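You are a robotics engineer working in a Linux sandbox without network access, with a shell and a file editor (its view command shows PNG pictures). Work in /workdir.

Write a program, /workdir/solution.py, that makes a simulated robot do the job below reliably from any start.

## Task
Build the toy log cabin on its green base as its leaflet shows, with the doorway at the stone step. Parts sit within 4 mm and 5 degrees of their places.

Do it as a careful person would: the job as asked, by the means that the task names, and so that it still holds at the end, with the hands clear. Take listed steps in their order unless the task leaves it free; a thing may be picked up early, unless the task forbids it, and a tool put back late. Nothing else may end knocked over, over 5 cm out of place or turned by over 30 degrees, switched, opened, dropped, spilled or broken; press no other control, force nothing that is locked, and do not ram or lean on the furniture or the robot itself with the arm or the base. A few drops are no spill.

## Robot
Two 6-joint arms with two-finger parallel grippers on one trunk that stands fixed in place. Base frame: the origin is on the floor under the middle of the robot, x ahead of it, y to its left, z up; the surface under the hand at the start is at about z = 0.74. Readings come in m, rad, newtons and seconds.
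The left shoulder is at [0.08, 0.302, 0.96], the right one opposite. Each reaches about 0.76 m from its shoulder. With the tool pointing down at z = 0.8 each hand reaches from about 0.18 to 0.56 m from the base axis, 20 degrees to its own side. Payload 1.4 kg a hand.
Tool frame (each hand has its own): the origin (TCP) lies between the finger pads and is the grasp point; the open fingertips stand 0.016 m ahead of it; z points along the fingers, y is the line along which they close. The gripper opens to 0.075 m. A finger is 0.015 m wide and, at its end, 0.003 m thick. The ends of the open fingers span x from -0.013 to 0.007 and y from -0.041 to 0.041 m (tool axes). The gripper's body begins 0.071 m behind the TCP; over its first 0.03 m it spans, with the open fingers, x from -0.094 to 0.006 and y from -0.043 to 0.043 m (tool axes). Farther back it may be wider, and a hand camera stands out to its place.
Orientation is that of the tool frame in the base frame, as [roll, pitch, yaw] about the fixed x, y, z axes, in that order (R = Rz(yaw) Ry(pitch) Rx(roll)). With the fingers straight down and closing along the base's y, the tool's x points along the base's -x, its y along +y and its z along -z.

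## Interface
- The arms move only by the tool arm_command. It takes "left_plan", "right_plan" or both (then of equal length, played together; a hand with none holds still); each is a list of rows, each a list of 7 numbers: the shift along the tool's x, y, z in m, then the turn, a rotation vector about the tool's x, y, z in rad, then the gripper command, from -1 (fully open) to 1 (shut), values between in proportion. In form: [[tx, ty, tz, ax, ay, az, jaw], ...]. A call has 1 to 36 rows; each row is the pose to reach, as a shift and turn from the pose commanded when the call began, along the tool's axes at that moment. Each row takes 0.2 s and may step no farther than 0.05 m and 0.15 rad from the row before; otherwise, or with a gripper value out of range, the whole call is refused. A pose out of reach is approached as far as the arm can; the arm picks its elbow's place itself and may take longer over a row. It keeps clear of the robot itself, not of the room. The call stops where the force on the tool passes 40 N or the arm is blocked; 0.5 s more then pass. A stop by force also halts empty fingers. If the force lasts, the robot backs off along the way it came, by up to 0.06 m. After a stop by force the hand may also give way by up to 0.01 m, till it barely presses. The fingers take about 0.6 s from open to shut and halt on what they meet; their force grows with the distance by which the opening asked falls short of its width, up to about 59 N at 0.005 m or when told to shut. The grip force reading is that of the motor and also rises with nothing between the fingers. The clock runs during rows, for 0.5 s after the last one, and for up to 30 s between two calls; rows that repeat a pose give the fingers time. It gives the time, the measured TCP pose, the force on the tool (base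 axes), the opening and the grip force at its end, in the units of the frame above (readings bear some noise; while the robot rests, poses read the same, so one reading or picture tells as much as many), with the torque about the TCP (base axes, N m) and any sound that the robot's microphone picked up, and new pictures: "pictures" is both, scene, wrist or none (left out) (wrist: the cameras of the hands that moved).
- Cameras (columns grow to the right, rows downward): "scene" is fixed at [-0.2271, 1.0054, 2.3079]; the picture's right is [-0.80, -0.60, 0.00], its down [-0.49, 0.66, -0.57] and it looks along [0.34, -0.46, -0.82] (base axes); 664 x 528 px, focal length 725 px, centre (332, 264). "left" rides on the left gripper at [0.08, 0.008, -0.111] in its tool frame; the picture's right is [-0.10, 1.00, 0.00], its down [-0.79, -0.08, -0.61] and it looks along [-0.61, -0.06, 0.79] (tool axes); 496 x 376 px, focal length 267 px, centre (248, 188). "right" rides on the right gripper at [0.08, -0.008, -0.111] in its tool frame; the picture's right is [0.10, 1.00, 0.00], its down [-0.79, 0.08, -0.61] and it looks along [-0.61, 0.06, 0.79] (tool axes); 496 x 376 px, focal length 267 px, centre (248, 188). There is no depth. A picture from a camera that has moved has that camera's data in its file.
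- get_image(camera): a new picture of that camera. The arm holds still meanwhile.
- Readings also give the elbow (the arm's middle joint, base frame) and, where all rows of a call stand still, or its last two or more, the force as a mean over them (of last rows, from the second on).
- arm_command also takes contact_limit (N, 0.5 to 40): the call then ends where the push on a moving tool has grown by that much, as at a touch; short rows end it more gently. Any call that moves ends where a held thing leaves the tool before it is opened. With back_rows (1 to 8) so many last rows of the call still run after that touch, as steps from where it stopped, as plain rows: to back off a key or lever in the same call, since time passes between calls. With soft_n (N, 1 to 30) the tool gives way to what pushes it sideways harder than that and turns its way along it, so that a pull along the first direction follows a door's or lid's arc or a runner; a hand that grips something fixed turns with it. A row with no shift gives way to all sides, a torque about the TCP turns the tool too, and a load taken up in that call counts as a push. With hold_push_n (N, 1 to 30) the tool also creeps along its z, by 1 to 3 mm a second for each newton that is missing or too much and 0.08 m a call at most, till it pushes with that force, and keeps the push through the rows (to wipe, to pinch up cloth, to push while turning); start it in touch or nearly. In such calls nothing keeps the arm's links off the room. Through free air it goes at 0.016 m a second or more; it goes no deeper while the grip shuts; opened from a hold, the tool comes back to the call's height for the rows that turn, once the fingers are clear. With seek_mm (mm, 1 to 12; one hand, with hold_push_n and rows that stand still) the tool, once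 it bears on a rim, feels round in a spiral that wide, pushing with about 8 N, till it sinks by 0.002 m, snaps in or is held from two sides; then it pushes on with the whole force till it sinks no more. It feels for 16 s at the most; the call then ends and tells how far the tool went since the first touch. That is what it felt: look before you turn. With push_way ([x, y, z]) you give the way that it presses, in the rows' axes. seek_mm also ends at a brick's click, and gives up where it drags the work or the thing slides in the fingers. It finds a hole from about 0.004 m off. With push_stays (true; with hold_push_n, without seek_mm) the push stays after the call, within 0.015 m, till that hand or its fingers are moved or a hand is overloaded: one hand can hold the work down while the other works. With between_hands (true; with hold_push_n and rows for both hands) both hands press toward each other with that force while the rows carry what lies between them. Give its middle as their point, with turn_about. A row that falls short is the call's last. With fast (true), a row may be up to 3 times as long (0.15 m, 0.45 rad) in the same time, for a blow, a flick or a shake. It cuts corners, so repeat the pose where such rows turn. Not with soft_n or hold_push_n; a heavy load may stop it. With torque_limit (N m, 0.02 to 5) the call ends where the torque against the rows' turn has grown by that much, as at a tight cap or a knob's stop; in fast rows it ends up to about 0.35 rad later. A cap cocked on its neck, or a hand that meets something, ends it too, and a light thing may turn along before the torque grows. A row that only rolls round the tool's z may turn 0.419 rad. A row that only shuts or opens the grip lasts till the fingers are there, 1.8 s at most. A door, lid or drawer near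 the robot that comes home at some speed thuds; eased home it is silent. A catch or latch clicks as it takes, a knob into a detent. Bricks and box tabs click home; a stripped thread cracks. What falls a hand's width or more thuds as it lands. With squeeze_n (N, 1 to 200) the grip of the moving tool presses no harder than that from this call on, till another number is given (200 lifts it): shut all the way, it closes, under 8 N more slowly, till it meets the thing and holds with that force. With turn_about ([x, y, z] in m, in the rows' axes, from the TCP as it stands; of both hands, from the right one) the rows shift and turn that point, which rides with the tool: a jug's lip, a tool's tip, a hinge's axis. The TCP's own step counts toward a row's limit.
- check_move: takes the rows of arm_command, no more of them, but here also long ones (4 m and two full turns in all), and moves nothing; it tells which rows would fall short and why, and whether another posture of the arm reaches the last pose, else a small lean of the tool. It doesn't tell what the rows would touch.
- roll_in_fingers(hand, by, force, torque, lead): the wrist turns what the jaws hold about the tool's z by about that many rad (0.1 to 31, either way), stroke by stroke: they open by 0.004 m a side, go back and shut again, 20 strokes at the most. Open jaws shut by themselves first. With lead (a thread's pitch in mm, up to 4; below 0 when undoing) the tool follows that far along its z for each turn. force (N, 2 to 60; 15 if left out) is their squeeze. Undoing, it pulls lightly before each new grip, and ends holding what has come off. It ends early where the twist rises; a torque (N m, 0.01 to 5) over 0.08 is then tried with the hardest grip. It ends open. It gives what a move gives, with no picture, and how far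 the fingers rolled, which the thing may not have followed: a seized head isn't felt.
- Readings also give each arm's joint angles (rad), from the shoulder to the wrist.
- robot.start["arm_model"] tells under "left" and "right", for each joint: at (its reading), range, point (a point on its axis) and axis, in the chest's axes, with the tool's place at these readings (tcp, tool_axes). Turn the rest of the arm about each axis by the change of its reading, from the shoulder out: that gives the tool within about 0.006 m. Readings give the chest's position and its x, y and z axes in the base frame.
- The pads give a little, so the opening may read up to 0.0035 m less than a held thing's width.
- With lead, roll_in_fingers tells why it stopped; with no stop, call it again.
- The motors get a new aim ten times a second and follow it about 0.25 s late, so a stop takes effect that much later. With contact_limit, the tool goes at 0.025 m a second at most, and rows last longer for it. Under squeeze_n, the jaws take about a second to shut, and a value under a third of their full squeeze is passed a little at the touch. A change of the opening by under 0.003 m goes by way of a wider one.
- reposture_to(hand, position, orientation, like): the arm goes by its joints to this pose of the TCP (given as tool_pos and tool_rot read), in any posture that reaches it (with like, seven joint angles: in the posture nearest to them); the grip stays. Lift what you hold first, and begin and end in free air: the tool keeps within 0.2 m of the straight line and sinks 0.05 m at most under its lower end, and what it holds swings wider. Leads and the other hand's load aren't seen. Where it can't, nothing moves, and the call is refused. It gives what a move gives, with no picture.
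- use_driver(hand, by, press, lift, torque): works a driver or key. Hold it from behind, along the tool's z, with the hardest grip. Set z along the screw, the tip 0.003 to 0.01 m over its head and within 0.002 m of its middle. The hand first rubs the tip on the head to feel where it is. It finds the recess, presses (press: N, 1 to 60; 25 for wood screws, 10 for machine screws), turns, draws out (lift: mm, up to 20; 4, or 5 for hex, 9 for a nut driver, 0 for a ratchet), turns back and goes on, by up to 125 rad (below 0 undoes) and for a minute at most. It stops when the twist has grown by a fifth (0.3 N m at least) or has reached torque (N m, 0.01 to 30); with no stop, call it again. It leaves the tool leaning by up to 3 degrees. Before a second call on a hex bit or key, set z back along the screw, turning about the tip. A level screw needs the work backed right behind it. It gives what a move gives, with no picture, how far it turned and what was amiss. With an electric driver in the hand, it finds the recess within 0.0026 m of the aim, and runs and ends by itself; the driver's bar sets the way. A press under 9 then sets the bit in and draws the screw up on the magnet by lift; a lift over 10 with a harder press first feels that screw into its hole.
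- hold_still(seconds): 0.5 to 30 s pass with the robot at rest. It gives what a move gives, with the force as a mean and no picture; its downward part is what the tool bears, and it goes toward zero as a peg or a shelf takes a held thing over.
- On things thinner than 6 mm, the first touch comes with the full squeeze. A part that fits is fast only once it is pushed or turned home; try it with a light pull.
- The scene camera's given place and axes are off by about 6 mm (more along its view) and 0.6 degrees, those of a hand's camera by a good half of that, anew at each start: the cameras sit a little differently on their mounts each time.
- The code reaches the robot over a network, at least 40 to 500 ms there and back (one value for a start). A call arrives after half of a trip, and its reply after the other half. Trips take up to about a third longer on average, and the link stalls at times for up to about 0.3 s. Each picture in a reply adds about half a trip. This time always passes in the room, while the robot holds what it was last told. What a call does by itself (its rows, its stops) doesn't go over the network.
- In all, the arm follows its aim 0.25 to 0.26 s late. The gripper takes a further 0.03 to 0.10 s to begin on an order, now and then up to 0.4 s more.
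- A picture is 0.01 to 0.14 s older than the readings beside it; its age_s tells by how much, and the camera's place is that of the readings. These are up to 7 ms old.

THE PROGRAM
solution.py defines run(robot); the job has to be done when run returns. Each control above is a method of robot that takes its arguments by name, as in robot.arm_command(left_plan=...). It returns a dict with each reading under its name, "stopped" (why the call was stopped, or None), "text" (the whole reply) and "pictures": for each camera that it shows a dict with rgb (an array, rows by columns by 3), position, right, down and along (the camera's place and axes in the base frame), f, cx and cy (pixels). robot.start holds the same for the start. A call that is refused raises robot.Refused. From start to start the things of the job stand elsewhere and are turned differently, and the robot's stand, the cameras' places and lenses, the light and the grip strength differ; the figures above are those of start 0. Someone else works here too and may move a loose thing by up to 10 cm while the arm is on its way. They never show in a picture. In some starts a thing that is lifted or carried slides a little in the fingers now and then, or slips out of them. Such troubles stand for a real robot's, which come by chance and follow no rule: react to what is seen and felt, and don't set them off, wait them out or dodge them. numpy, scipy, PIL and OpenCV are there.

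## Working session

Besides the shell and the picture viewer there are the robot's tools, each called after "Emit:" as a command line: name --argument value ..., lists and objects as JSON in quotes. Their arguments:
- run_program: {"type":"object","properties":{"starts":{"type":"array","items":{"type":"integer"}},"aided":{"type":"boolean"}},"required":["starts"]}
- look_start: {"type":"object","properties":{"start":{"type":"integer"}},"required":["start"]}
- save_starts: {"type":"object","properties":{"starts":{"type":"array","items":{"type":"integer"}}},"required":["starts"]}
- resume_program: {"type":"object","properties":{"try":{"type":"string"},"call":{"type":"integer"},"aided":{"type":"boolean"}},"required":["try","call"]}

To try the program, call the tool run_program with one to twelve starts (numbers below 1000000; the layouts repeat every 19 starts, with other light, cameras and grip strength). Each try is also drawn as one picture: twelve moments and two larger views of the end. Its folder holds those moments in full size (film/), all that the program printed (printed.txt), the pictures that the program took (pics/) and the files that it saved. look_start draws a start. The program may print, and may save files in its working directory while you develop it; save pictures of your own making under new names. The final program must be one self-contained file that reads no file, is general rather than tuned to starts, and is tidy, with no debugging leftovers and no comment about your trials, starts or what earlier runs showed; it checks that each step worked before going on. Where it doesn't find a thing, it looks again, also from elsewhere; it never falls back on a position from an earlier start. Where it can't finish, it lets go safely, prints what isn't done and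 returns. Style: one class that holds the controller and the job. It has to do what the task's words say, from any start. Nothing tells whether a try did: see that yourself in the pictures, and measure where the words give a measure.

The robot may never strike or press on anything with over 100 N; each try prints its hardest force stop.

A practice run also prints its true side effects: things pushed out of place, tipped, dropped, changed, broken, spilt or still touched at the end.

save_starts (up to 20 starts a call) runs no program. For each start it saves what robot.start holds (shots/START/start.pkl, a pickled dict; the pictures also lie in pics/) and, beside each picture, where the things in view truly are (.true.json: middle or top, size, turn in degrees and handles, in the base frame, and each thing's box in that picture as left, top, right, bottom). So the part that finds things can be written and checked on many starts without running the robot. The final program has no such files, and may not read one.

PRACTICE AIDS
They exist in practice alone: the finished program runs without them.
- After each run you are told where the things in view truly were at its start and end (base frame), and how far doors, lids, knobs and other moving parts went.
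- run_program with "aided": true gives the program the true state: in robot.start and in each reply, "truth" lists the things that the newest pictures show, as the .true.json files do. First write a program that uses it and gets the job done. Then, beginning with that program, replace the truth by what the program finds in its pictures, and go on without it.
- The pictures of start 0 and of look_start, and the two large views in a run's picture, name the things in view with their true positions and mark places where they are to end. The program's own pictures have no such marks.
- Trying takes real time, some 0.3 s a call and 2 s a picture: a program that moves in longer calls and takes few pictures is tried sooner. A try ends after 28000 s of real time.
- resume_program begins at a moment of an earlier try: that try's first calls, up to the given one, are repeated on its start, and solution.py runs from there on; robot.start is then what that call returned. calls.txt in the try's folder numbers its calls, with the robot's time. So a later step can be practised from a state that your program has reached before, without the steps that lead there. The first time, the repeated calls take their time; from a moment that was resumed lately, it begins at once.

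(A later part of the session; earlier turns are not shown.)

```bash
cd /workdir && sed -n '/^c62 .* plan/,/^c90 /p' runs/017_start2/log.txt | grep -vE ' (miss|travel|drive) ' | cut -c1-220 | head -70
```

```text
c62 p32 plan medium log right 0.6 [0.383, -0.215] (-18, 0, 0, 20, 0, 0) seat 3
c64 p33 fit han:0.72 bas:0.13 med:0.03/0.4 med:0.14 med:0.04/0.19 gab:0.06/0.22 gab:0.3/0.08 med:0.07 roo:0.45 sho:0.4/0.29
c64 p33 refit medium log 0.41 209.0 0.0 [ 1.3  0.7  0.   0.2  0.  -2.8]
c64 p33 refit medium log 0.42 212.0 209.0 [ 0.9  0.8  0.   0.2  0.  -2.8]
c64 p33 refit medium log 0.1 169.0 212.0 [-5.7  0.8  0.   0.2  0.  -2.7]
c64 p33 refit medium log 0.11 165.0 212.0 [ 6.6  0.5  0.   0.1 -0.  -2.9]
c64 p33 new medium log 0.97 0.44 1
c64 p33 new medium log 0.97 0.46 1
c64 p33 seen right 3.6s [-3.  -3.3  0.9  0.4  0.2  0.8]
c66 p34 fit han:0.81 bas:0.26 med:0.42 med:0.86 med:0.08/0.04 gab:0.64 gab:1.0 med:0.16 roo:0.92 sho:0.95/0.17
c66 p34 new medium log 0.98 0.94 1
c66 p34 seen right 1.7s [-2.5  1.3  4.  -0.9  0.4 -0.1]
c68 p34 gripped 19.4 of 21.0
c69 p35 fit han:0.74 bas:0.11 med:0.97 med:0.25/0.04 med:0.02/0.14 gab:0.06/0.13 gab:0.29/0.07 med:0.16/0.08 roo:0.38 sho:0.49/0.09
c69 p35 seen right 1.5s [ 0.8 -1.2 -0.8  0.2  0.2  0.3] held [ 0.3  0.1  0.8 -0.1 -1.2 -0.2]
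c70 p36 fit han:0.72 bas:0.09 med:0.95 lon:0.62/0.12 rid:1.0 roo:0.38 roo:0.68 lon:0.04/0.16 sho:0.09/0.05 lon:0.08/0.14 sho:0.98 sho:0.21/0.04
c70 p36 seen right 1.4s [ 5.9  3.7  0.8  0.4  0.2 -0. ] held [ 0.1  0.1  0.7 -0.1 -0.9 -0.3]
c73 p37 fit han:0.58 bas:0.2 med:0.95 lon:0.74/0.1 rid:0.26 roo:0.84 roo:0.37 lon:0.08/0.08 sho:0.89 lon:0.38 sho:0.55 sho:0.89
c73 p37 seen right 1.4s [ 1.4  4.   0.2 -0.1 -0.4 -0.4] held [ 0.1  0.1  0.5 -0.  -0.8 -0.2]
c78 p38 fit han:0.56 bas:0.23 med:0.91 lon:0.79/0.11 rid:0.42 roo:0.89 roo:0.56 lon:0.08/0.14 sho:0.82 lon:0.33/0.06 sho:0.58 sho:0.87
c78 p38 seen right 2.0s [-0.4  0.8  0.2  0.  -0.1 -0.2] held [ 0.1  0.1  0.4 -0.  -0.8 -0.2]
c80 p39 fit han:0.52 bas:0.2 med:0.9 lon:0.98/0.1 rid:0.77 roo:0.63 roo:0.66 lon:0.06/0.22 sho:0.97 lon:0.09/0.13 sho:0.84 sho:0.98
c80 p39 forget long log
c80 p39 seen right 1.7s [-1.4 -0.9  0.3  0.2 -0.2 -0.2] held [ 0.   0.1  0.4  0.  -0.7 -0.1]
c80 p39 lower [-0.4 -0.5  0.8 -0.1  0.1 -0.1] 0.9
c80 p39 centre [ 0.3  0.5 -0.   0.  -0.   0.1]
c82 p40 fit han:0.87 bas:0.01 med:0.04 lon:0.1/0.05 rid:0.51 roo:0.09 roo:0.08 sho:0.08 lon:0.03/0.17 sho:0.25 sho:0.06/0.06
c82 p40 refit base 0.36 248.0 67.0 [ 2.2  1.8  0.  -0.   0.   0.6]
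c82 p40 refit base 0.22 244.0 248.0 [ 2.3  1.6  0.  -0.   0.   0.2]
c82 p40 refit base 0.03 163.0 248.0 [ 0.6  0.6  0.   0.   0.  -0.9]
c82 p40 refit base 0.27 239.0 248.0 [ 2.5  1.5  0.  -0.   0.   0.9]
c82 p40 refit medium log 0.93 180.0 68.0 [-1.3 -0.6  0.7  0.1  0.1 -0. ]
c82 p40 seen right 4.5s [-0.1  1.2  1.1 -0.2 -0.  -0.2]
c82 p40 seated medium log [-1.7 -1.1  0.7  0.1  0.1 -0.1] [0.771, 0.61] 0.93
c82 p40 survey 164 17
c84 p41 fit han:0.53 bas:0.23/0.37 med:0.75/0.54 med:0.64/0.32 lon:0.66/0.85 rid:0.5 roo:0.47/0.97 gab:0.18/0.56 roo:0.52/0.42 sho:0.34 sho:0.7/0.43 lon:0.29/0.97 sho:0.74/0.84 chi:0.64/0.92 lon:0.18/0.4 sho:0.64/0.36
c84 p41 forget roof panel
c84 p41 forget gable
c84 p41 forget roof panel
c84 p41 forget long log
c84 p41 forget short log
c84 p41 forget chimney
c84 p41 forget long log
c84 p41 new ridge beam 0.98 0.53 0
c84 p41 new long log 0.79 0.59 0
c84 p41 seen left 3.2s [  7.9 -20.4  30.3   0.8   0.   -1.5]
c84 p41 survey 369 10
c86 p42 fit han:0.86 gab:0.1/0.99
c86 p42 forget gable
c86 p42 new gable 0.96 0.98 0
c86 p42 seen right 0.7s [ 1.1  0.1  2.2  0.1  0.4 -0. ]
c86 p42 survey 401 10
c87 p43 fit han:0.85 bas:0.08/0.74 med:0.0 med:0.5/0.2 med:0.14/0.46 gab:0.46/0.75
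c87 p43 forget medium log
c87 p43 forget medium log
c87 p43 forget medium log
c87 p43 forget gable
c87 p43 new medium log 0.98 0.98 0
c87 p43 new roof panel 0.93 0.53 0
c87 p43 new gable 0.79 0.71 0
c87 p43 new gable 0.71 0.72 0
c87 p43 seen right 1.9s [-0.3  1.1 -1.3 -0.1 -0.4  0.1]
c87 p43 survey 485 9
c88 p44 fit han:0.76 bas:0.21 med:0.75/0.15 lon:0.76/0.07 rid:0.91/0.11 sho:0.74 sho:0.6/0.35
c88 p44 new medium log 0.96 0.75 0
c88 p44 new medium log 0.9 0.91 0
c88 p44 seen right 1.0s [-2.8 -0.2  0.4 -0.7 -0.9  0.8]
c88 p44 survey 345 11
c89 p45 fit han:0.6 med:0.78 gab:0.54/0.04 gab:0.31/0.36 med:0.12/0.99
c89 p45 forget gable
```

```bash
cd /workdir && ls && wc -l src/*.py && ls runs | tail -15
```

```text
P_new.pkl
__pycache__
a1.py
a2.py
a3.py
a4.py
a5.py
a6.py
a7.py
a8.py
b9.pkl
build.sh
c3.pkl
c5.pkl
c9.pkl
cal0.py
cal1.py
cal2.py
cal3.py
cal4.py
cal5.py
chk.py
col0.py
col1.py
col2.py
cols.npy
cv.py
d1.py
d10.py
d11.py
d12.py
d13.py
d2.py
d3.py
d4.py
d5.py
d6.py
d7.py
d8.py
d9.pkl
d9.py
drift.py
e1.py
e2.py
e3.py
e4.py
e5.py
e5b.py
ed.py
err0.py
err1.py
exp_lib.py
f.pkl
kin.py
lay.pkl
lay0.py
lay1.py
layouts.pkl
load.py
m1.py
mont.py
off0.py
pics
pl0.py
ref0.py
ref1.py
ref2.py
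ref3.py
runs
scams.pkl
seg.sh
shots
sl0.py
sm.py
solution.py
src
src_012
src_013
src_015
src_017
st0.py
st1.py
st2.py
start0
sw0.py
t0.py
t017.py
t1.py
t2.py
t3.py
t4.py
tm.py
top0.py
top1.py
v
vis0.py
z1.py
   234 src/a_geometry.py
   296 src/b_vision.py
   141 src/c_arms.py
   162 src/d_job.py
    91 src/dev.py
   152 src/e_class.py
     0 src/extra.py
   190 src/f_look.py
   228 src/g_move.py
    79 src/h_survey.py
   136 src/i_plan.py
   200 src/j_work.py
    70 src/z_run.py
  1979 total
015_start27
015_start4
016_start27
017_start14
017_start15
017_start16
017_start17
017_start18
017_start2
017_start28
017_start29
017_start30
017_start32
017_start46
017_start7
```

```bash
cd /workdir && cat src/a_geometry.py src/b_vision.py
```

```text
"""Builds the toy log cabin.

The hand cameras are matched against models of the parts, edge by edge. One Kalman filter
holds the places of the parts together with the errors of the arms and the camera mounts.
Each part is gripped so that both its pick and its place are in reach, steered over its seat
by sight, lowered, and checked after the fingers have let go.
"""
from collections import Counter, defaultdict
from contextlib import suppress
from functools import lru_cache
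from itertools import accumulate, product

import cv2
import numpy as np
from numpy.linalg import inv, norm

MM = 1e-3
DEG = np.pi / 180
TABLE_Z, TABLE_FRONT = 0.74, 0.13
UP = np.array([0.0, 0.0, 1.0])
CROSS = np.cross(np.eye(3), np.eye(3)[:, None]).reshape(3, 9)


class Record:
    """Named values."""

    def __init__(self, **values):
        vars(self).update(values)


# Rigid motions. A pose is a 4 x 4 matrix, a twist is a shift followed by a rotation vector.

def skew(v):
    return (v @ CROSS).reshape(*v.shape, 3)


def unit(v):
    return v / np.maximum(norm(v, axis=-1, keepdims=True), 1e-12)


def pose(shift=(0, 0, 0), turn=(0, 0, 0)):
    shift, turn = np.broadcast_arrays(np.asarray(shift, float), np.asarray(turn, float))
    angle, k = norm(turn, axis=-1)[..., None, None] / np.pi, skew(turn)
    result = np.tile(np.eye(4), (*shift.shape[:-1], 1, 1))
    result[..., :3, :3] += np.sinc(angle) * k + np.sinc(angle / 2) ** 2 / 2 * (k @ k)
    result[..., :3, 3] = shift
    return result


def turned(axis, degrees):
    return pose(turn=np.multiply.outer(np.asarray(degrees) * DEG, np.eye(3)['xyz'.index(axis)]))


def moved(start, twist):
    twist = np.asarray(twist, float)
    return start @ pose(twist[..., :3], twist[..., 3:])


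def twist_to(start, end):
    """The twist, in the axes of start, that leads from start to end."""
    d = inv(start) @ end
    sine = (d[..., [2, 0, 1], [1, 2, 0]] - d[..., [1, 2, 0], [2, 0, 1]]) / 2
    cosine = (d[..., 0, 0] + d[..., 1, 1] + d[..., 2, 2] - 1) / 2
    angle = np.arctan2(norm(sine, axis=-1), cosine)
    return np.concatenate([d[..., :3, 3], unit(sine + 1e-15) * angle[..., None]], -1)


def adjoint(frame):
    turn = frame[:3, :3]
    return np.block([[turn, skew(frame[:3, 3]) @ turn], [np.zeros((3, 3)), turn]])


def carry(frame, points):
    """Points (n x 3) given in a frame, or in each of many, in the axes of its parent."""
    return points @ np.swapaxes(frame[..., :3, :3], -1, -2) + frame[..., None, :3, 3]


def spread(x, y, z, roll, pitch, yaw):
    """A size for each way of moving, given in mm and degrees."""
    return np.array([x * MM, y * MM, z * MM, roll * DEG, pitch * DEG, yaw * DEG])


# Shapes: unions of convex pieces, drawn up in mm.

TABLE, GREEN, WOOD, BROWN, RED, GREY, STONE, FINGER, HIDDEN = range(9)


def piece(low, high, colour):
    """The convex solid between two polygons with matching corners."""
    low, high = np.array(low) * MM, np.array(high) * MM
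    middle, count = (low + high).mean(0) / 2, len(low)
    sides = unit(np.cross(np.roll(low, -1, 0) - low, high - low))
    sides *= np.sign(((low - middle) * sides).sum(1))[:, None]
    cap = unit(np.cross(low[1] - low[0], low[2] - low[0]))
    cap = np.tile(cap * np.sign((high[0] - low[0]) @ cap), (count, 1))
    normals = np.vstack([sides, -cap[0], cap[0]])
    edges = np.stack([np.vstack([low, low, high]),
                      np.vstack([high, np.roll(low, -1, 0), np.roll(high, -1, 0)]),
                      np.vstack([sides, sides, sides]),
                      np.vstack([np.roll(sides, 1, 0), -cap, cap])], 1)
    return Record(corners=np.vstack([low, high]), normals=normals, edges=edges, colour=colour,
                  offsets=(normals * np.vstack([low, low[0], high[0]])).sum(1))


def prism(outline, axis, span, colour, at=(0, 0, 0)):
    outline = np.array(outline, float)
    return piece(*[np.insert(outline, axis, end, 1) + at for end in span], colour)


def block(x, y, z, colour):
    return prism([(x[0], y[0]), (x[1], y[0]), (x[1], y[1]), (x[0], y[1])], 2, z, colour)


def both(size):
    return (-size, size)


def box_round(pieces):
    corners = np.vstack([p.corners for p in pieces]) / MM
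    return block(*zip(corners.min(0), corners.max(0)), HIDDEN)


def shape(pieces, hulls=None, turns=2):
    """The hulls stand for the shape in tests for room, and the first of them is its bulk."""
    hulls = hulls or [box_round(pieces)]
    corners = np.unique(np.vstack([p.corners for p in pieces]).round(6), axis=0)
    bulk = corners[depth_in(hulls[0], corners) > -0.1 * MM]
    low, high = corners.min(0), corners.max(0)
    return Record(pieces=pieces, hulls=hulls, corners=corners, bulk=bulk, low=low, high=high,
                  edges=np.vstack([p.edges for p in pieces]), colour=pieces[0].colour,
                  symmetries=turned('z', np.arange(turns) * 360 / turns))


def depth_in(part, points):
    """How deep each point lies inside a convex piece; below zero outside."""
    return (part.offsets - points @ part.normals.T).min(-1)


def log_pieces(half, notches, axis=0, at=(0, 0, 0), bottom=-99):
    """A round log with flats, and with notches from above and below."""
    cuts = [-half, *[notch + side for notch in notches for side in both(11.25)], half]
    pieces = []
    for i, span in enumerate(zip(cuts, cuts[1:])):
        top, corners = (4.75, 5) if i % 2 else (9.5, 9)
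        angles = np.linspace(*np.arcsin(np.array([max(-top, bottom), top]) / 10.45), corners)
        side = 10.45 * np.c_[np.cos(angles), np.sin(angles)]
        pieces.append(prism(np.vstack([side, side[::-1] * [-1, 1]]), axis, span, WOOD, at))
    return pieces


def base_shape():
    plate = block(both(110), (-105, 85), (0, 20), GREEN)
    step = block(both(21.5), (-73.6, -54.4), (20, 26), STONE)
    path = block(both(12), (-104, -73.6), (20, 21), HIDDEN)
    sills = [log_pieces(67, both(40), 1, (x, 0, 22.2), -2.2) for x in both(55)]
    return shape([plate, step, path, *sills[0], *sills[1]], [plate, step, *map(box_round, sills)])


def gable_shape():
    slope = [(6.8, 4), (66.2, 4), (66.2, 15), (6.8, 49.4)]
    lip = [(66.2, 4), (76, 4), (76, 18.5), (70, 21.7), (66.2, 15)]
    foot = [(51.3, 0), (76, 0), (76, 4), (51.3, 4)]
    pieces = [block(both(6.8), both(8.9), (4, 39.1), BROWN), block(both(28.7), both(8.9), (0, 4), BROWN)]
    pieces += [prism(np.array(outline) * [side, 1], 1, both(8.9), BROWN)
               for side in both(1) for outline in (slope, lip, foot)]
    half = np.array([(76, 0), (76, 19), (70, 22), (7, 50)])
    return shape(pieces, [prism(np.vstack([half, half[::-1] * [-1, 1]]), 1, both(8.9), HIDDEN)])


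def ridge_shape():
    beam = [block(both(82), both(6), (3.8, 21.7), BROWN)]
    beam += [block(x, both(6), (0, 3.8), BROWN) for x in ((-82, -65.5), both(44.5), (65.5, 82))]
    peg = block(both(3.3), both(3.3), (21.7, 33.5), BROWN)
    return shape([*beam, peg], [box_round(beam), peg])


def roof_shape():
    ribs = [block((x - 2.7, x + 2.7), both(33.25), (4.8, 12.1), RED) for x in range(-76, 77, 38)]
    cleats = [block((x - 3.5, x + 3.5), both(27.6), (-6.4, 0), RED) for x in both(39.7)]
    return shape([block(both(82), both(33.25), (0, 4.8), RED), *ribs, *cleats])


def chimney_shape():
    pieces, cap = [block(both(10.9), both(10.9), (0, 25.9), GREY)], (25.9, 30.5)
    for rim in ((4.15, 13), (-13, -4.15)):
        pieces += [block(rim, both(13), cap, GREY), block(both(4.15), rim, cap, GREY)]
    return shape(pieces, turns=4)


def stand_shape(outline, half):
    solid = [prism(outline, 1, both(half), HIDDEN)]
    return shape(solid, solid)


SHAPES = {'long log': shape(log_pieces(82, both(55))), 'medium log': shape(log_pieces(67, both(40))),
          'short log': shape(log_pieces(27, [0])), 'gable': gable_shape(), 'ridge beam': ridge_shape(),
          'roof panel': roof_shape(), 'chimney': chimney_shape(), 'base': base_shape(),
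          'leaflet': stand_shape([(0, 0), (300, 0), (150, 285)], 215),
          'unseen': stand_shape([(0, 0), (600, 0), (160, 300)], 400),
          'robot': shape([block((-200, 170), both(440), (795, 855), HIDDEN)])}

# Sections of a finger: z, front x, back x, and inner and outer y beyond half the opening.
FINGER_SECTIONS = np.array([[16, 5.2, -5.1, 0, 2.6], [11.9, 5.5, -10.4, 0, 3.2],
                            [-10.6, 5.2, -29.2, 0.6, 7.5], [-30, 5.6, -43.3, 1.4, 15.2],
                            [-54, 4.9, -57, 2, 26]])


def finger_rings(width, side):
    return np.array([[(x, side * (y + width / MM / 2), z)
                      for x, y in ((front, inner), (back, inner), (back, outer), (front, outer))]
                     for z, front, back, inner, outer in FINGER_SECTIONS])


@lru_cache(64)
def hand_shape(width):
    rings = [finger_rings(width, side) for side in both(1)]
    return shape([piece(a, b, FINGER) for ring in rings for a, b in zip(ring, ring[1:])]
                 + [block((-94, 7), both(75), (-100, -54), HIDDEN)])


@lru_cache(64)
def hand_balls(width):
    """Centres and radii of balls that stand for the hand in tests for room, the fingers first."""
    balls = []
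    for side in both(1):
        rings = finger_rings(width, side) + [0, 0, 3]
        for ring in np.vstack([rings, (rings[1:-1] + rings[2:]) / 2]):
            count = int((ring[0, 0] - ring[1, 0]) / 8) + 2
            balls += [(*p, 0) for a, b in (ring[:2], ring[2:]) for p in np.linspace(a, b, count)]
    reach = max(43, width / MM / 2 + 20)
    balls += [(x, y, z, 11) for x in np.linspace(-86, -2, 6) for y in np.linspace(-reach, reach, 6)
              for z in (-72, -88)]
    balls += [(84, 0, -115, 19), (50, 0, -115, 10), (20, 0, -115, 10), (-44, 0, -130, 38)]
    return np.array(balls) * MM


# Vision. A tone is (log red/green, log green/blue, log brightness), with the lit table's
# brightness as zero.

TONES = np.array([(-0.17, -0.05, -0.3), (-0.08, 0.72, -0.3), (0.4, 0.72, -0.2), (0.5, 0.5, -0.8),
                  (1.0, 0.25, -0.7), (0.13, 0.18, -0.8), (0.12, 0.18, 0.1), (0.16, 0.24, -1.1)])
SHADING = np.array([0.06, 0.14, -0.4])
TONE_METRIC = inv(np.outer(SHADING, SHADING) + np.diag([0.06, 0.12, 0.25]) ** 2)


def tone(rgb):
    logs = np.log(rgb + 5)
    return np.stack([logs[..., 0] - logs[..., 1], logs[..., 1] - logs[..., 2],
                     np.log(rgb.mean(-1) + 12)], -1)


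def colour_cast(picture):
    """What has to be taken off a camera's tones, judged from the table."""
    tones = tone(cv2.blur(picture['rgb'].astype(np.float32), (5, 5))).reshape(-1, 3)
    table = tones[(tones[:, 0] < -0.08) & (tones[:, 1] < 0.1)]
    if len(table) < 5000:
        return np.array([0, 0, 4.9])
    lit = table[table[:, 2] >= np.median(table[:, 2])]
    return np.median(lit, 0) - (-0.19, -0.1, 0)


def make_view(picture, cast):
    rgb = picture['rgb'].astype(np.float32)
    a, b, light = np.moveaxis(tone(cv2.GaussianBlur(rgb, (0, 0), 0.7)) - cast, -1, 0)
    labels = np.full(a.shape, GREY, np.uint8)
    labels[a < -0.03 - 0.07 * light] = TABLE
    warm = a > 0.22 - 0.12 * light
    labels[warm] = np.where(b - a + 0.25 * light > 0.08, WOOD, BROWN)[warm]
    labels[(b - 2 * a > 0.5) & (b > 0.3)] = GREEN
    labels[(a > 0.5) & (b < 1.1 * a - 0.4)] = RED
    return Record(rgb=rgb, labels=labels, light=light, focal=picture['f'],
                  centre=np.array([picture['cx'], picture['cy']]), size=np.array(a.shape[::-1]))


def project(view, points):
    return points[..., :2] / np.maximum(points[..., 2:], 0.005) * view.focal + view.centre


def rays(view, pixels):
    return np.c_[(pixels - view.centre) / view.focal, np.ones(len(pixels))]


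def ground(view, camera, pixels, height):
    """Where the rays through these pixels meet a level plane."""
    ways = rays(view, pixels) @ camera[:3, :3].T
    return camera[:3, 3] + ways * ((height - camera[2, 3]) / np.minimum(ways[:, 2:], -0.02))


def sample(image, pixels):
    pixels = (pixels - 0.5).astype(np.float32)
    return cv2.remap(image, pixels[..., 0], pixels[..., 1], cv2.INTER_LINEAR,
                     borderMode=cv2.BORDER_REPLICATE)


def grown(mask, pixels):
    """A mask made wider, or narrower if pixels is negative."""
    disc = cv2.getStructuringElement(cv2.MORPH_ELLIPSE, (2 * abs(pixels) + 1,) * 2)
    return (cv2.dilate if pixels > 0 else cv2.erode)(mask.astype(np.uint8), disc) > 0


def silhouette(view, solid, place):
    """The pixels that a shape covers. Here and below, places are in the camera's frame."""
    mask = np.zeros(view.labels.shape, np.uint8)
    for part in solid.pieces:
        corners = carry(place, part.corners)
        if corners[:, 2].max() > 0.02:
            hull = cv2.convexHull(((project(view, corners) - 0.5) * 8).astype(np.int32))
            cv2.fillConvexPoly(mask, hull, 1, shift=3)
    return mask > 0


def behind_robot(view, camera):
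    """The pixels in which the robot's own shoulder plate shows."""
    ways = rays(view, np.argwhere(view.labels >= 0)[:, ::-1] + 0.5) @ camera[:3, :3].T
    sides = np.array([SHAPES['robot'].low, SHAPES['robot'].high]) - camera[:3, 3]
    one, other = sides[..., None] / (ways.T + 1e-12)
    entry = np.minimum(one, other).max(0)
    return ((entry > 0) & (entry < np.maximum(one, other).min(0))).reshape(view.labels.shape)


def cast_rays(view, solids, places, pixels):
    """Depth, shape, colour and normal of what lies nearest behind each pixel."""
    ways, count = rays(view, pixels), len(pixels)
    depth, owner = np.full(count, 9.0), np.full(count, -1)
    colour, normal = np.full(count, TABLE), np.zeros((count, 3))

    def within(among, corners):
        box = project(view, corners)
        return among[((pixels[among] >= box.min(0)) & (pixels[among] <= box.max(0))).all(1)]

    for i, (solid, place) in enumerate(zip(solids, places)):
        near = within(np.arange(count), carry(place, solid.corners))
        eye = inv(place)[:3, 3]
        for part in solid.pieces if len(near) else ():
            k = within(near, carry(place, part.corners))
            if not len(k):
                continue
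            normals = part.normals @ place[:3, :3].T
            slope = ways[k] @ normals.T + 1e-12
            crossing = (part.offsets - part.normals @ eye) / slope
            entries = np.where(slope < 0, crossing, -9)
            entry = entries.max(1)
            hit = (entry > 0.01) & (entry < depth[k]) & (entry < np.where(slope > 0, crossing, 9).min(1))
            k = k[hit]
            depth[k], owner[k], colour[k] = entry[hit], i, part.colour
            normal[k] = normals[entries[hit].argmax(1)]
    return depth, owner, colour, normal


def edge_points(view, solid, place, spacing):
    """Points along the contours and creases that face the camera, and their normals in the picture."""
    start, end, one, other = np.moveaxis(solid.edges, 1, 0)
    to_eye = inv(place)[:3, 3] - start
    first, second = (to_eye * one).sum(1) > 0, (to_eye * other).sum(1) > 0
    depth = carry(place, (start + end) / 2)[:, 2]
    shown = np.flatnonzero((first != second) | (first & ((one * other).sum(1) < 0.7)))
    length = norm(end - start, axis=1)[shown] * view.focal / np.maximum(depth[shown], 0.06)
    counts = (length / spacing + shown * 0.618 % 1).astype(int)
    edge = np.repeat(shown, counts)
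    along = (np.arange(len(edge)) - np.repeat(counts.cumsum() - counts, counts) + 0.5) / np.repeat(counts, counts)
    points = start[edge] + along[:, None] * (end - start)[edge]
    seen = carry(place, points)
    pixels = project(view, seen)
    way = project(view, carry(place, points + MM * unit(end - start)[edge])) - pixels
    keep = ((seen[:, 2] > 0.03) & (pixels > 4).all(1) & (pixels < view.size - 4).all(1)
            & (norm(way, axis=1) * seen[:, 2] > 0.35 * MM * view.focal))
    return points[keep], seen[keep], unit(way[keep])[:, ::-1] * [-1, 1]


def visible_edges(view, solids, places):
    """The edge points that nothing hides, with the colours expected on their two sides."""
    found = [edge_points(view, solid, place, 3) for solid, place in zip(solids, places)]
    body = np.repeat(np.arange(len(found)), [len(f[0]) for f in found])
    points, seen, normals = (np.concatenate(x) for x in zip(*found))
    pixels = project(view, seen)
    probes = np.vstack([pixels + step * normals for step in (-0.15, 0.15, -2.2, 2.2)])
    depth, owner, colour, normal = (x.reshape(4, len(body), *x.shape[1:])
                                    for x in cast_rays(view, solids, places, probes))

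    def same(i, j):
        return (colour[i] == colour[j]) & ((normal[i] * normal[j]).sum(1) > 0.7)

    ahead = seen[:, 2] - depth[:2]
    shown = (ahead * abs((normal[:2] * unit(seen)).sum(-1)) < 0.4 * MM).all(0) & (owner[:2] == body).any(0)
    step = ~same(0, 1) | (owner[0] != owner[1]) | (abs(depth[0] - depth[1]) > 3 * MM)
    alone = np.where(colour[0] != colour[1], (colour[:2] == colour[2:]).all(0), same(0, 2) & same(1, 3))
    on_finger = (colour == FINGER).any(0)
    finger_rim = (body == 0) & (colour[0] != colour[1])
    keep = shown & step & alone & (colour != HIDDEN).all(0) & (~on_finger | finger_rim)
    keep &= ~view.blocked[tuple(pixels.astype(int).T[::-1])]
    for side, step in enumerate(both(7)):
        x, y = np.clip(pixels + step * normals, 0, view.size - 1).astype(int).T
        backdrop = finger_rim & (colour[side] == TABLE) & (view.labels[y, x] != GREY)
        colour[side, backdrop] = view.labels[y, x][backdrop]
    contrast = TONES[colour[1, keep]] - TONES[colour[0, keep]]
    gap = (contrast @ TONE_METRIC * contrast).sum(1)
    return Record(body=body[keep], points=points[keep], normals=normals[keep], coloured=gap > 9,
                  outward=(1.0 * (owner[0] == body) - (owner[1] == body))[keep],
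                  filter=contrast @ TONE_METRIC / np.maximum(gap, 1)[:, None])


def find_edges(view, edges, pixels, reach):
    """How far along its normal each edge lies from the given pixel, and how clear it is (0 to 1)."""
    steps = np.arange(-reach - 3, reach + 3.1, 0.5)
    lines = pixels[:, None] + steps[:, None] * edges.normals[:, None]
    along = edges.normals[:, None, ::-1] * [1, -1]
    profile = sum(sample(view.rgb, lines + side * along) for side in (-1, 0, 1)) / 3
    tones = tone(profile)
    change = tones[:, 4:] - tones[:, :-4]
    rise = np.where(edges.coloured[:, None], (change * edges.filter[:, None]).sum(-1),
                    1.5 * abs(change[..., 2]))
    rise, left, right, offsets = rise[:, 4:-4], rise[:, 3:-5], rise[:, 5:-3], steps[6:-6]
    rise = np.where((rise >= right) & (rise > left), rise, 0)
    best = (np.minimum(rise, 0.6) * np.exp(-(offsets / reach) ** 2)).argmax(1)
    row = np.arange(len(best))

    # The edge lies where the colour is an even mix of the colours on its two sides.
    window = profile[row[:, None], best[:, None] + 6 + np.arange(-4, 5)]
    mix = (window[:, :1] + window[:, -1:]) / 2
    level = np.where(edges.coloured[:, None], ((tone(window) - tone(mix)) * edges.filter[:, None]).sum(-1),
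                     ((window - mix) * (window[:, -1:] - mix)).sum(-1))
    crosses = (level[:, :-1] <= 0) & (level[:, 1:] > 0)
    k = np.where(crosses, abs(np.arange(8) - 3.5), 9).argmin(1)
    share = level[row, k] / np.minimum(level[row, k] - level[row, k + 1], -1e-9)
    clear = np.clip((rise[row, best] - 0.12) / 0.25, 0, 1) * crosses.any(1)
    return np.where(clear > 0, offsets[best] + (k - 4 + share) / 2, 0), clear


def edge_motion(view, edges, places):
    """The pixel of each edge point, and how a twist of its body moves it along its normal."""
    frames = places[edges.body]
    seen = carry(frames, edges.points[:, None])[:, 0]
    slope = np.c_[edges.normals, -(edges.normals * seen[:, :2]).sum(1) / seen[:, 2]] * view.focal / seen[:, 2:]
    slope = (slope[:, None] @ frames[:, :3, :3])[:, 0]
    return project(view, seen), np.c_[slope, np.cross(edges.points, slope)]


def overlap(view, worth, corners, places):
    """The sum of worth under the convex outline of these corners, for each of several places."""
    sums = []
    for outline in np.clip(project(view, carry(places, corners)) - 0.5, -2000, 2000):
        low = np.clip(outline.min(0).astype(int), 0, view.size - 1)
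        high = np.clip(outline.max(0).astype(int) + 2, low + 1, view.size)
        mask = np.zeros((high - low)[::-1], np.uint8)
        cv2.fillConvexPoly(mask, cv2.convexHull(((outline - low) * 8).astype(np.int32)), 1, shift=3)
        sums.append(np.vdot(worth[low[1]:high[1], low[0]:high[0]], mask))
    return np.array(sums)


def climb(view, worth, corners, place, steps):
    """Moves a shape by ever smaller twists for as long as its overlap grows."""
    steps = np.vstack([np.zeros(6), steps, -steps])
    for scale in (1, 0.5, 0.25, 0.12):
        for _ in range(15):
            places = moved(place, steps * scale)
            scores = overlap(view, worth, corners, places)
            place = places[scores.argmax()]
            if scores.argmax() == 0:
                break
    return scores.max(), place


def colour_worth(view, colour, unknown):
    """How much each pixel speaks for a thing of this colour lying there."""
    table = np.full(HIDDEN, -1, np.float32)
    if colour in (WOOD, BROWN):
        table[[WOOD, BROWN]] = 0.5
    elif colour == GREEN:
        table[[WOOD, BROWN, RED, GREY]] = 0
    table[colour] = 1
    return table[view.labels] * ~unknown


def recognise(view, camera, blob, unknown, kinds):
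    """The kind of loose part that covers a blob best: its share of the blob, its name and its pose."""
    outside = np.where(view.labels == GREY, -0.1, 1) * ~grown(blob, 1)
    worth = (np.where(blob, 1, -outside) * ~unknown).astype(np.float32)
    pixels = np.argwhere(blob)[:, ::-1] + 0.5
    guesses = []
    for kind in kinds:
        solid = SHAPES[kind]
        middle = solid.bulk.mean(0)[2]
        centre = ground(view, camera, pixels, TABLE_Z - solid.low[2] + middle).mean(0) - middle * UP
        places = inv(camera) @ pose(centre) @ turned('z', np.arange(0, 180, 10))
        place = places[overlap(view, worth, solid.bulk, places).argmax()]
        score, place = climb(view, worth, solid.bulk, place, np.diag(spread(6, 6, 0, 0, 0, 5))[[0, 1, 5]])
        hue = (view.labels[blob] == solid.colour).mean()
        fits = carry(camera @ place, solid.bulk)[:, 0].min() > TABLE_FRONT
        guesses.append((fits * score / len(pixels) - 0.1 * (1 - hue), kind, camera @ place))
    return max(guesses, key=lambda guess: guess[0])


def recognise_base(view, camera, unknown):
    """The base's place in the camera's frame; its sills and its step tell which way round it lies."""
    solid, worth = SHAPES['base'], colour_worth(view, GREEN, unknown)
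    green = grown(grown((view.labels == GREEN) & ~unknown, -3), 3)
    centre = np.median(ground(view, camera, np.argwhere(green)[:, ::-1], TABLE_Z + 0.02), 0) - 0.02 * UP
    grid = np.argwhere(~unknown[::3, ::3]) * 3
    labels, guesses = view.labels[tuple(grid.T)], []
    for place in inv(camera) @ pose(centre) @ turned('z', np.arange(0, 360, 30)):
        place = climb(view, worth, solid.bulk, place, np.diag(spread(20, 20, 0, 0, 0, 8))[[0, 1, 5]])[1]
        place = climb(view, worth, solid.bulk, place, np.diag(spread(6, 6, 6, 2, 2, 2)))[1]
        colours = cast_rays(view, [solid], [place], grid[:, ::-1] + 0.5)[2]
        guesses.append((((colours == GREEN) != (labels == GREEN)).sum() / max((colours == GREEN).sum(), 1), place))
    return min(guesses, key=lambda guess: guess[0])


def support(edges, slopes, found, body):
    """The share of a body's edges that were found, for the way of moving where it is least."""
    mine = edges.body == body
    rows = slopes[mine] * spread(1, 1, 1, 1, 1, 1) * np.where(edges.coloured[mine], 1, 0.4)[:, None]
    every, some = (rows.T @ (rows * share) + 10 * np.eye(6) for share in (1, found[mine, None]))
    return np.linalg.eigvals(inv(every) @ some).real.min() * min(mine.sum() / 20, 1)


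def is_gone(absence, backing):
    """Whether so much ground shows in a body's outline, and so few of its edges, that it isn't there."""
    return (absence > 0.2 + 0.3 * backing) & (backing < 0.7)


def normal_equations(edges, slopes, miss, weight, count):
    """Least squares for the twists of all bodies. Blur may make each outline a little fat or thin."""
    information, pull = np.zeros((count, 6, count, 6)), np.zeros((count, 6))
    terms = np.c_[slopes, miss, edges.outward]
    for body in range(count):
        mine = edges.body == body
        sums = terms[mine].T @ (terms * weight[:, None])[mine]
        sums -= np.outer(sums[7], sums[7]) / (sums[7, 7] + 0.25 ** -2)
        information[body, :, body], pull[body] = sums[:6, :6], sums[:6, 6]
    return information.reshape(6 * count, -1), pull.ravel()
```

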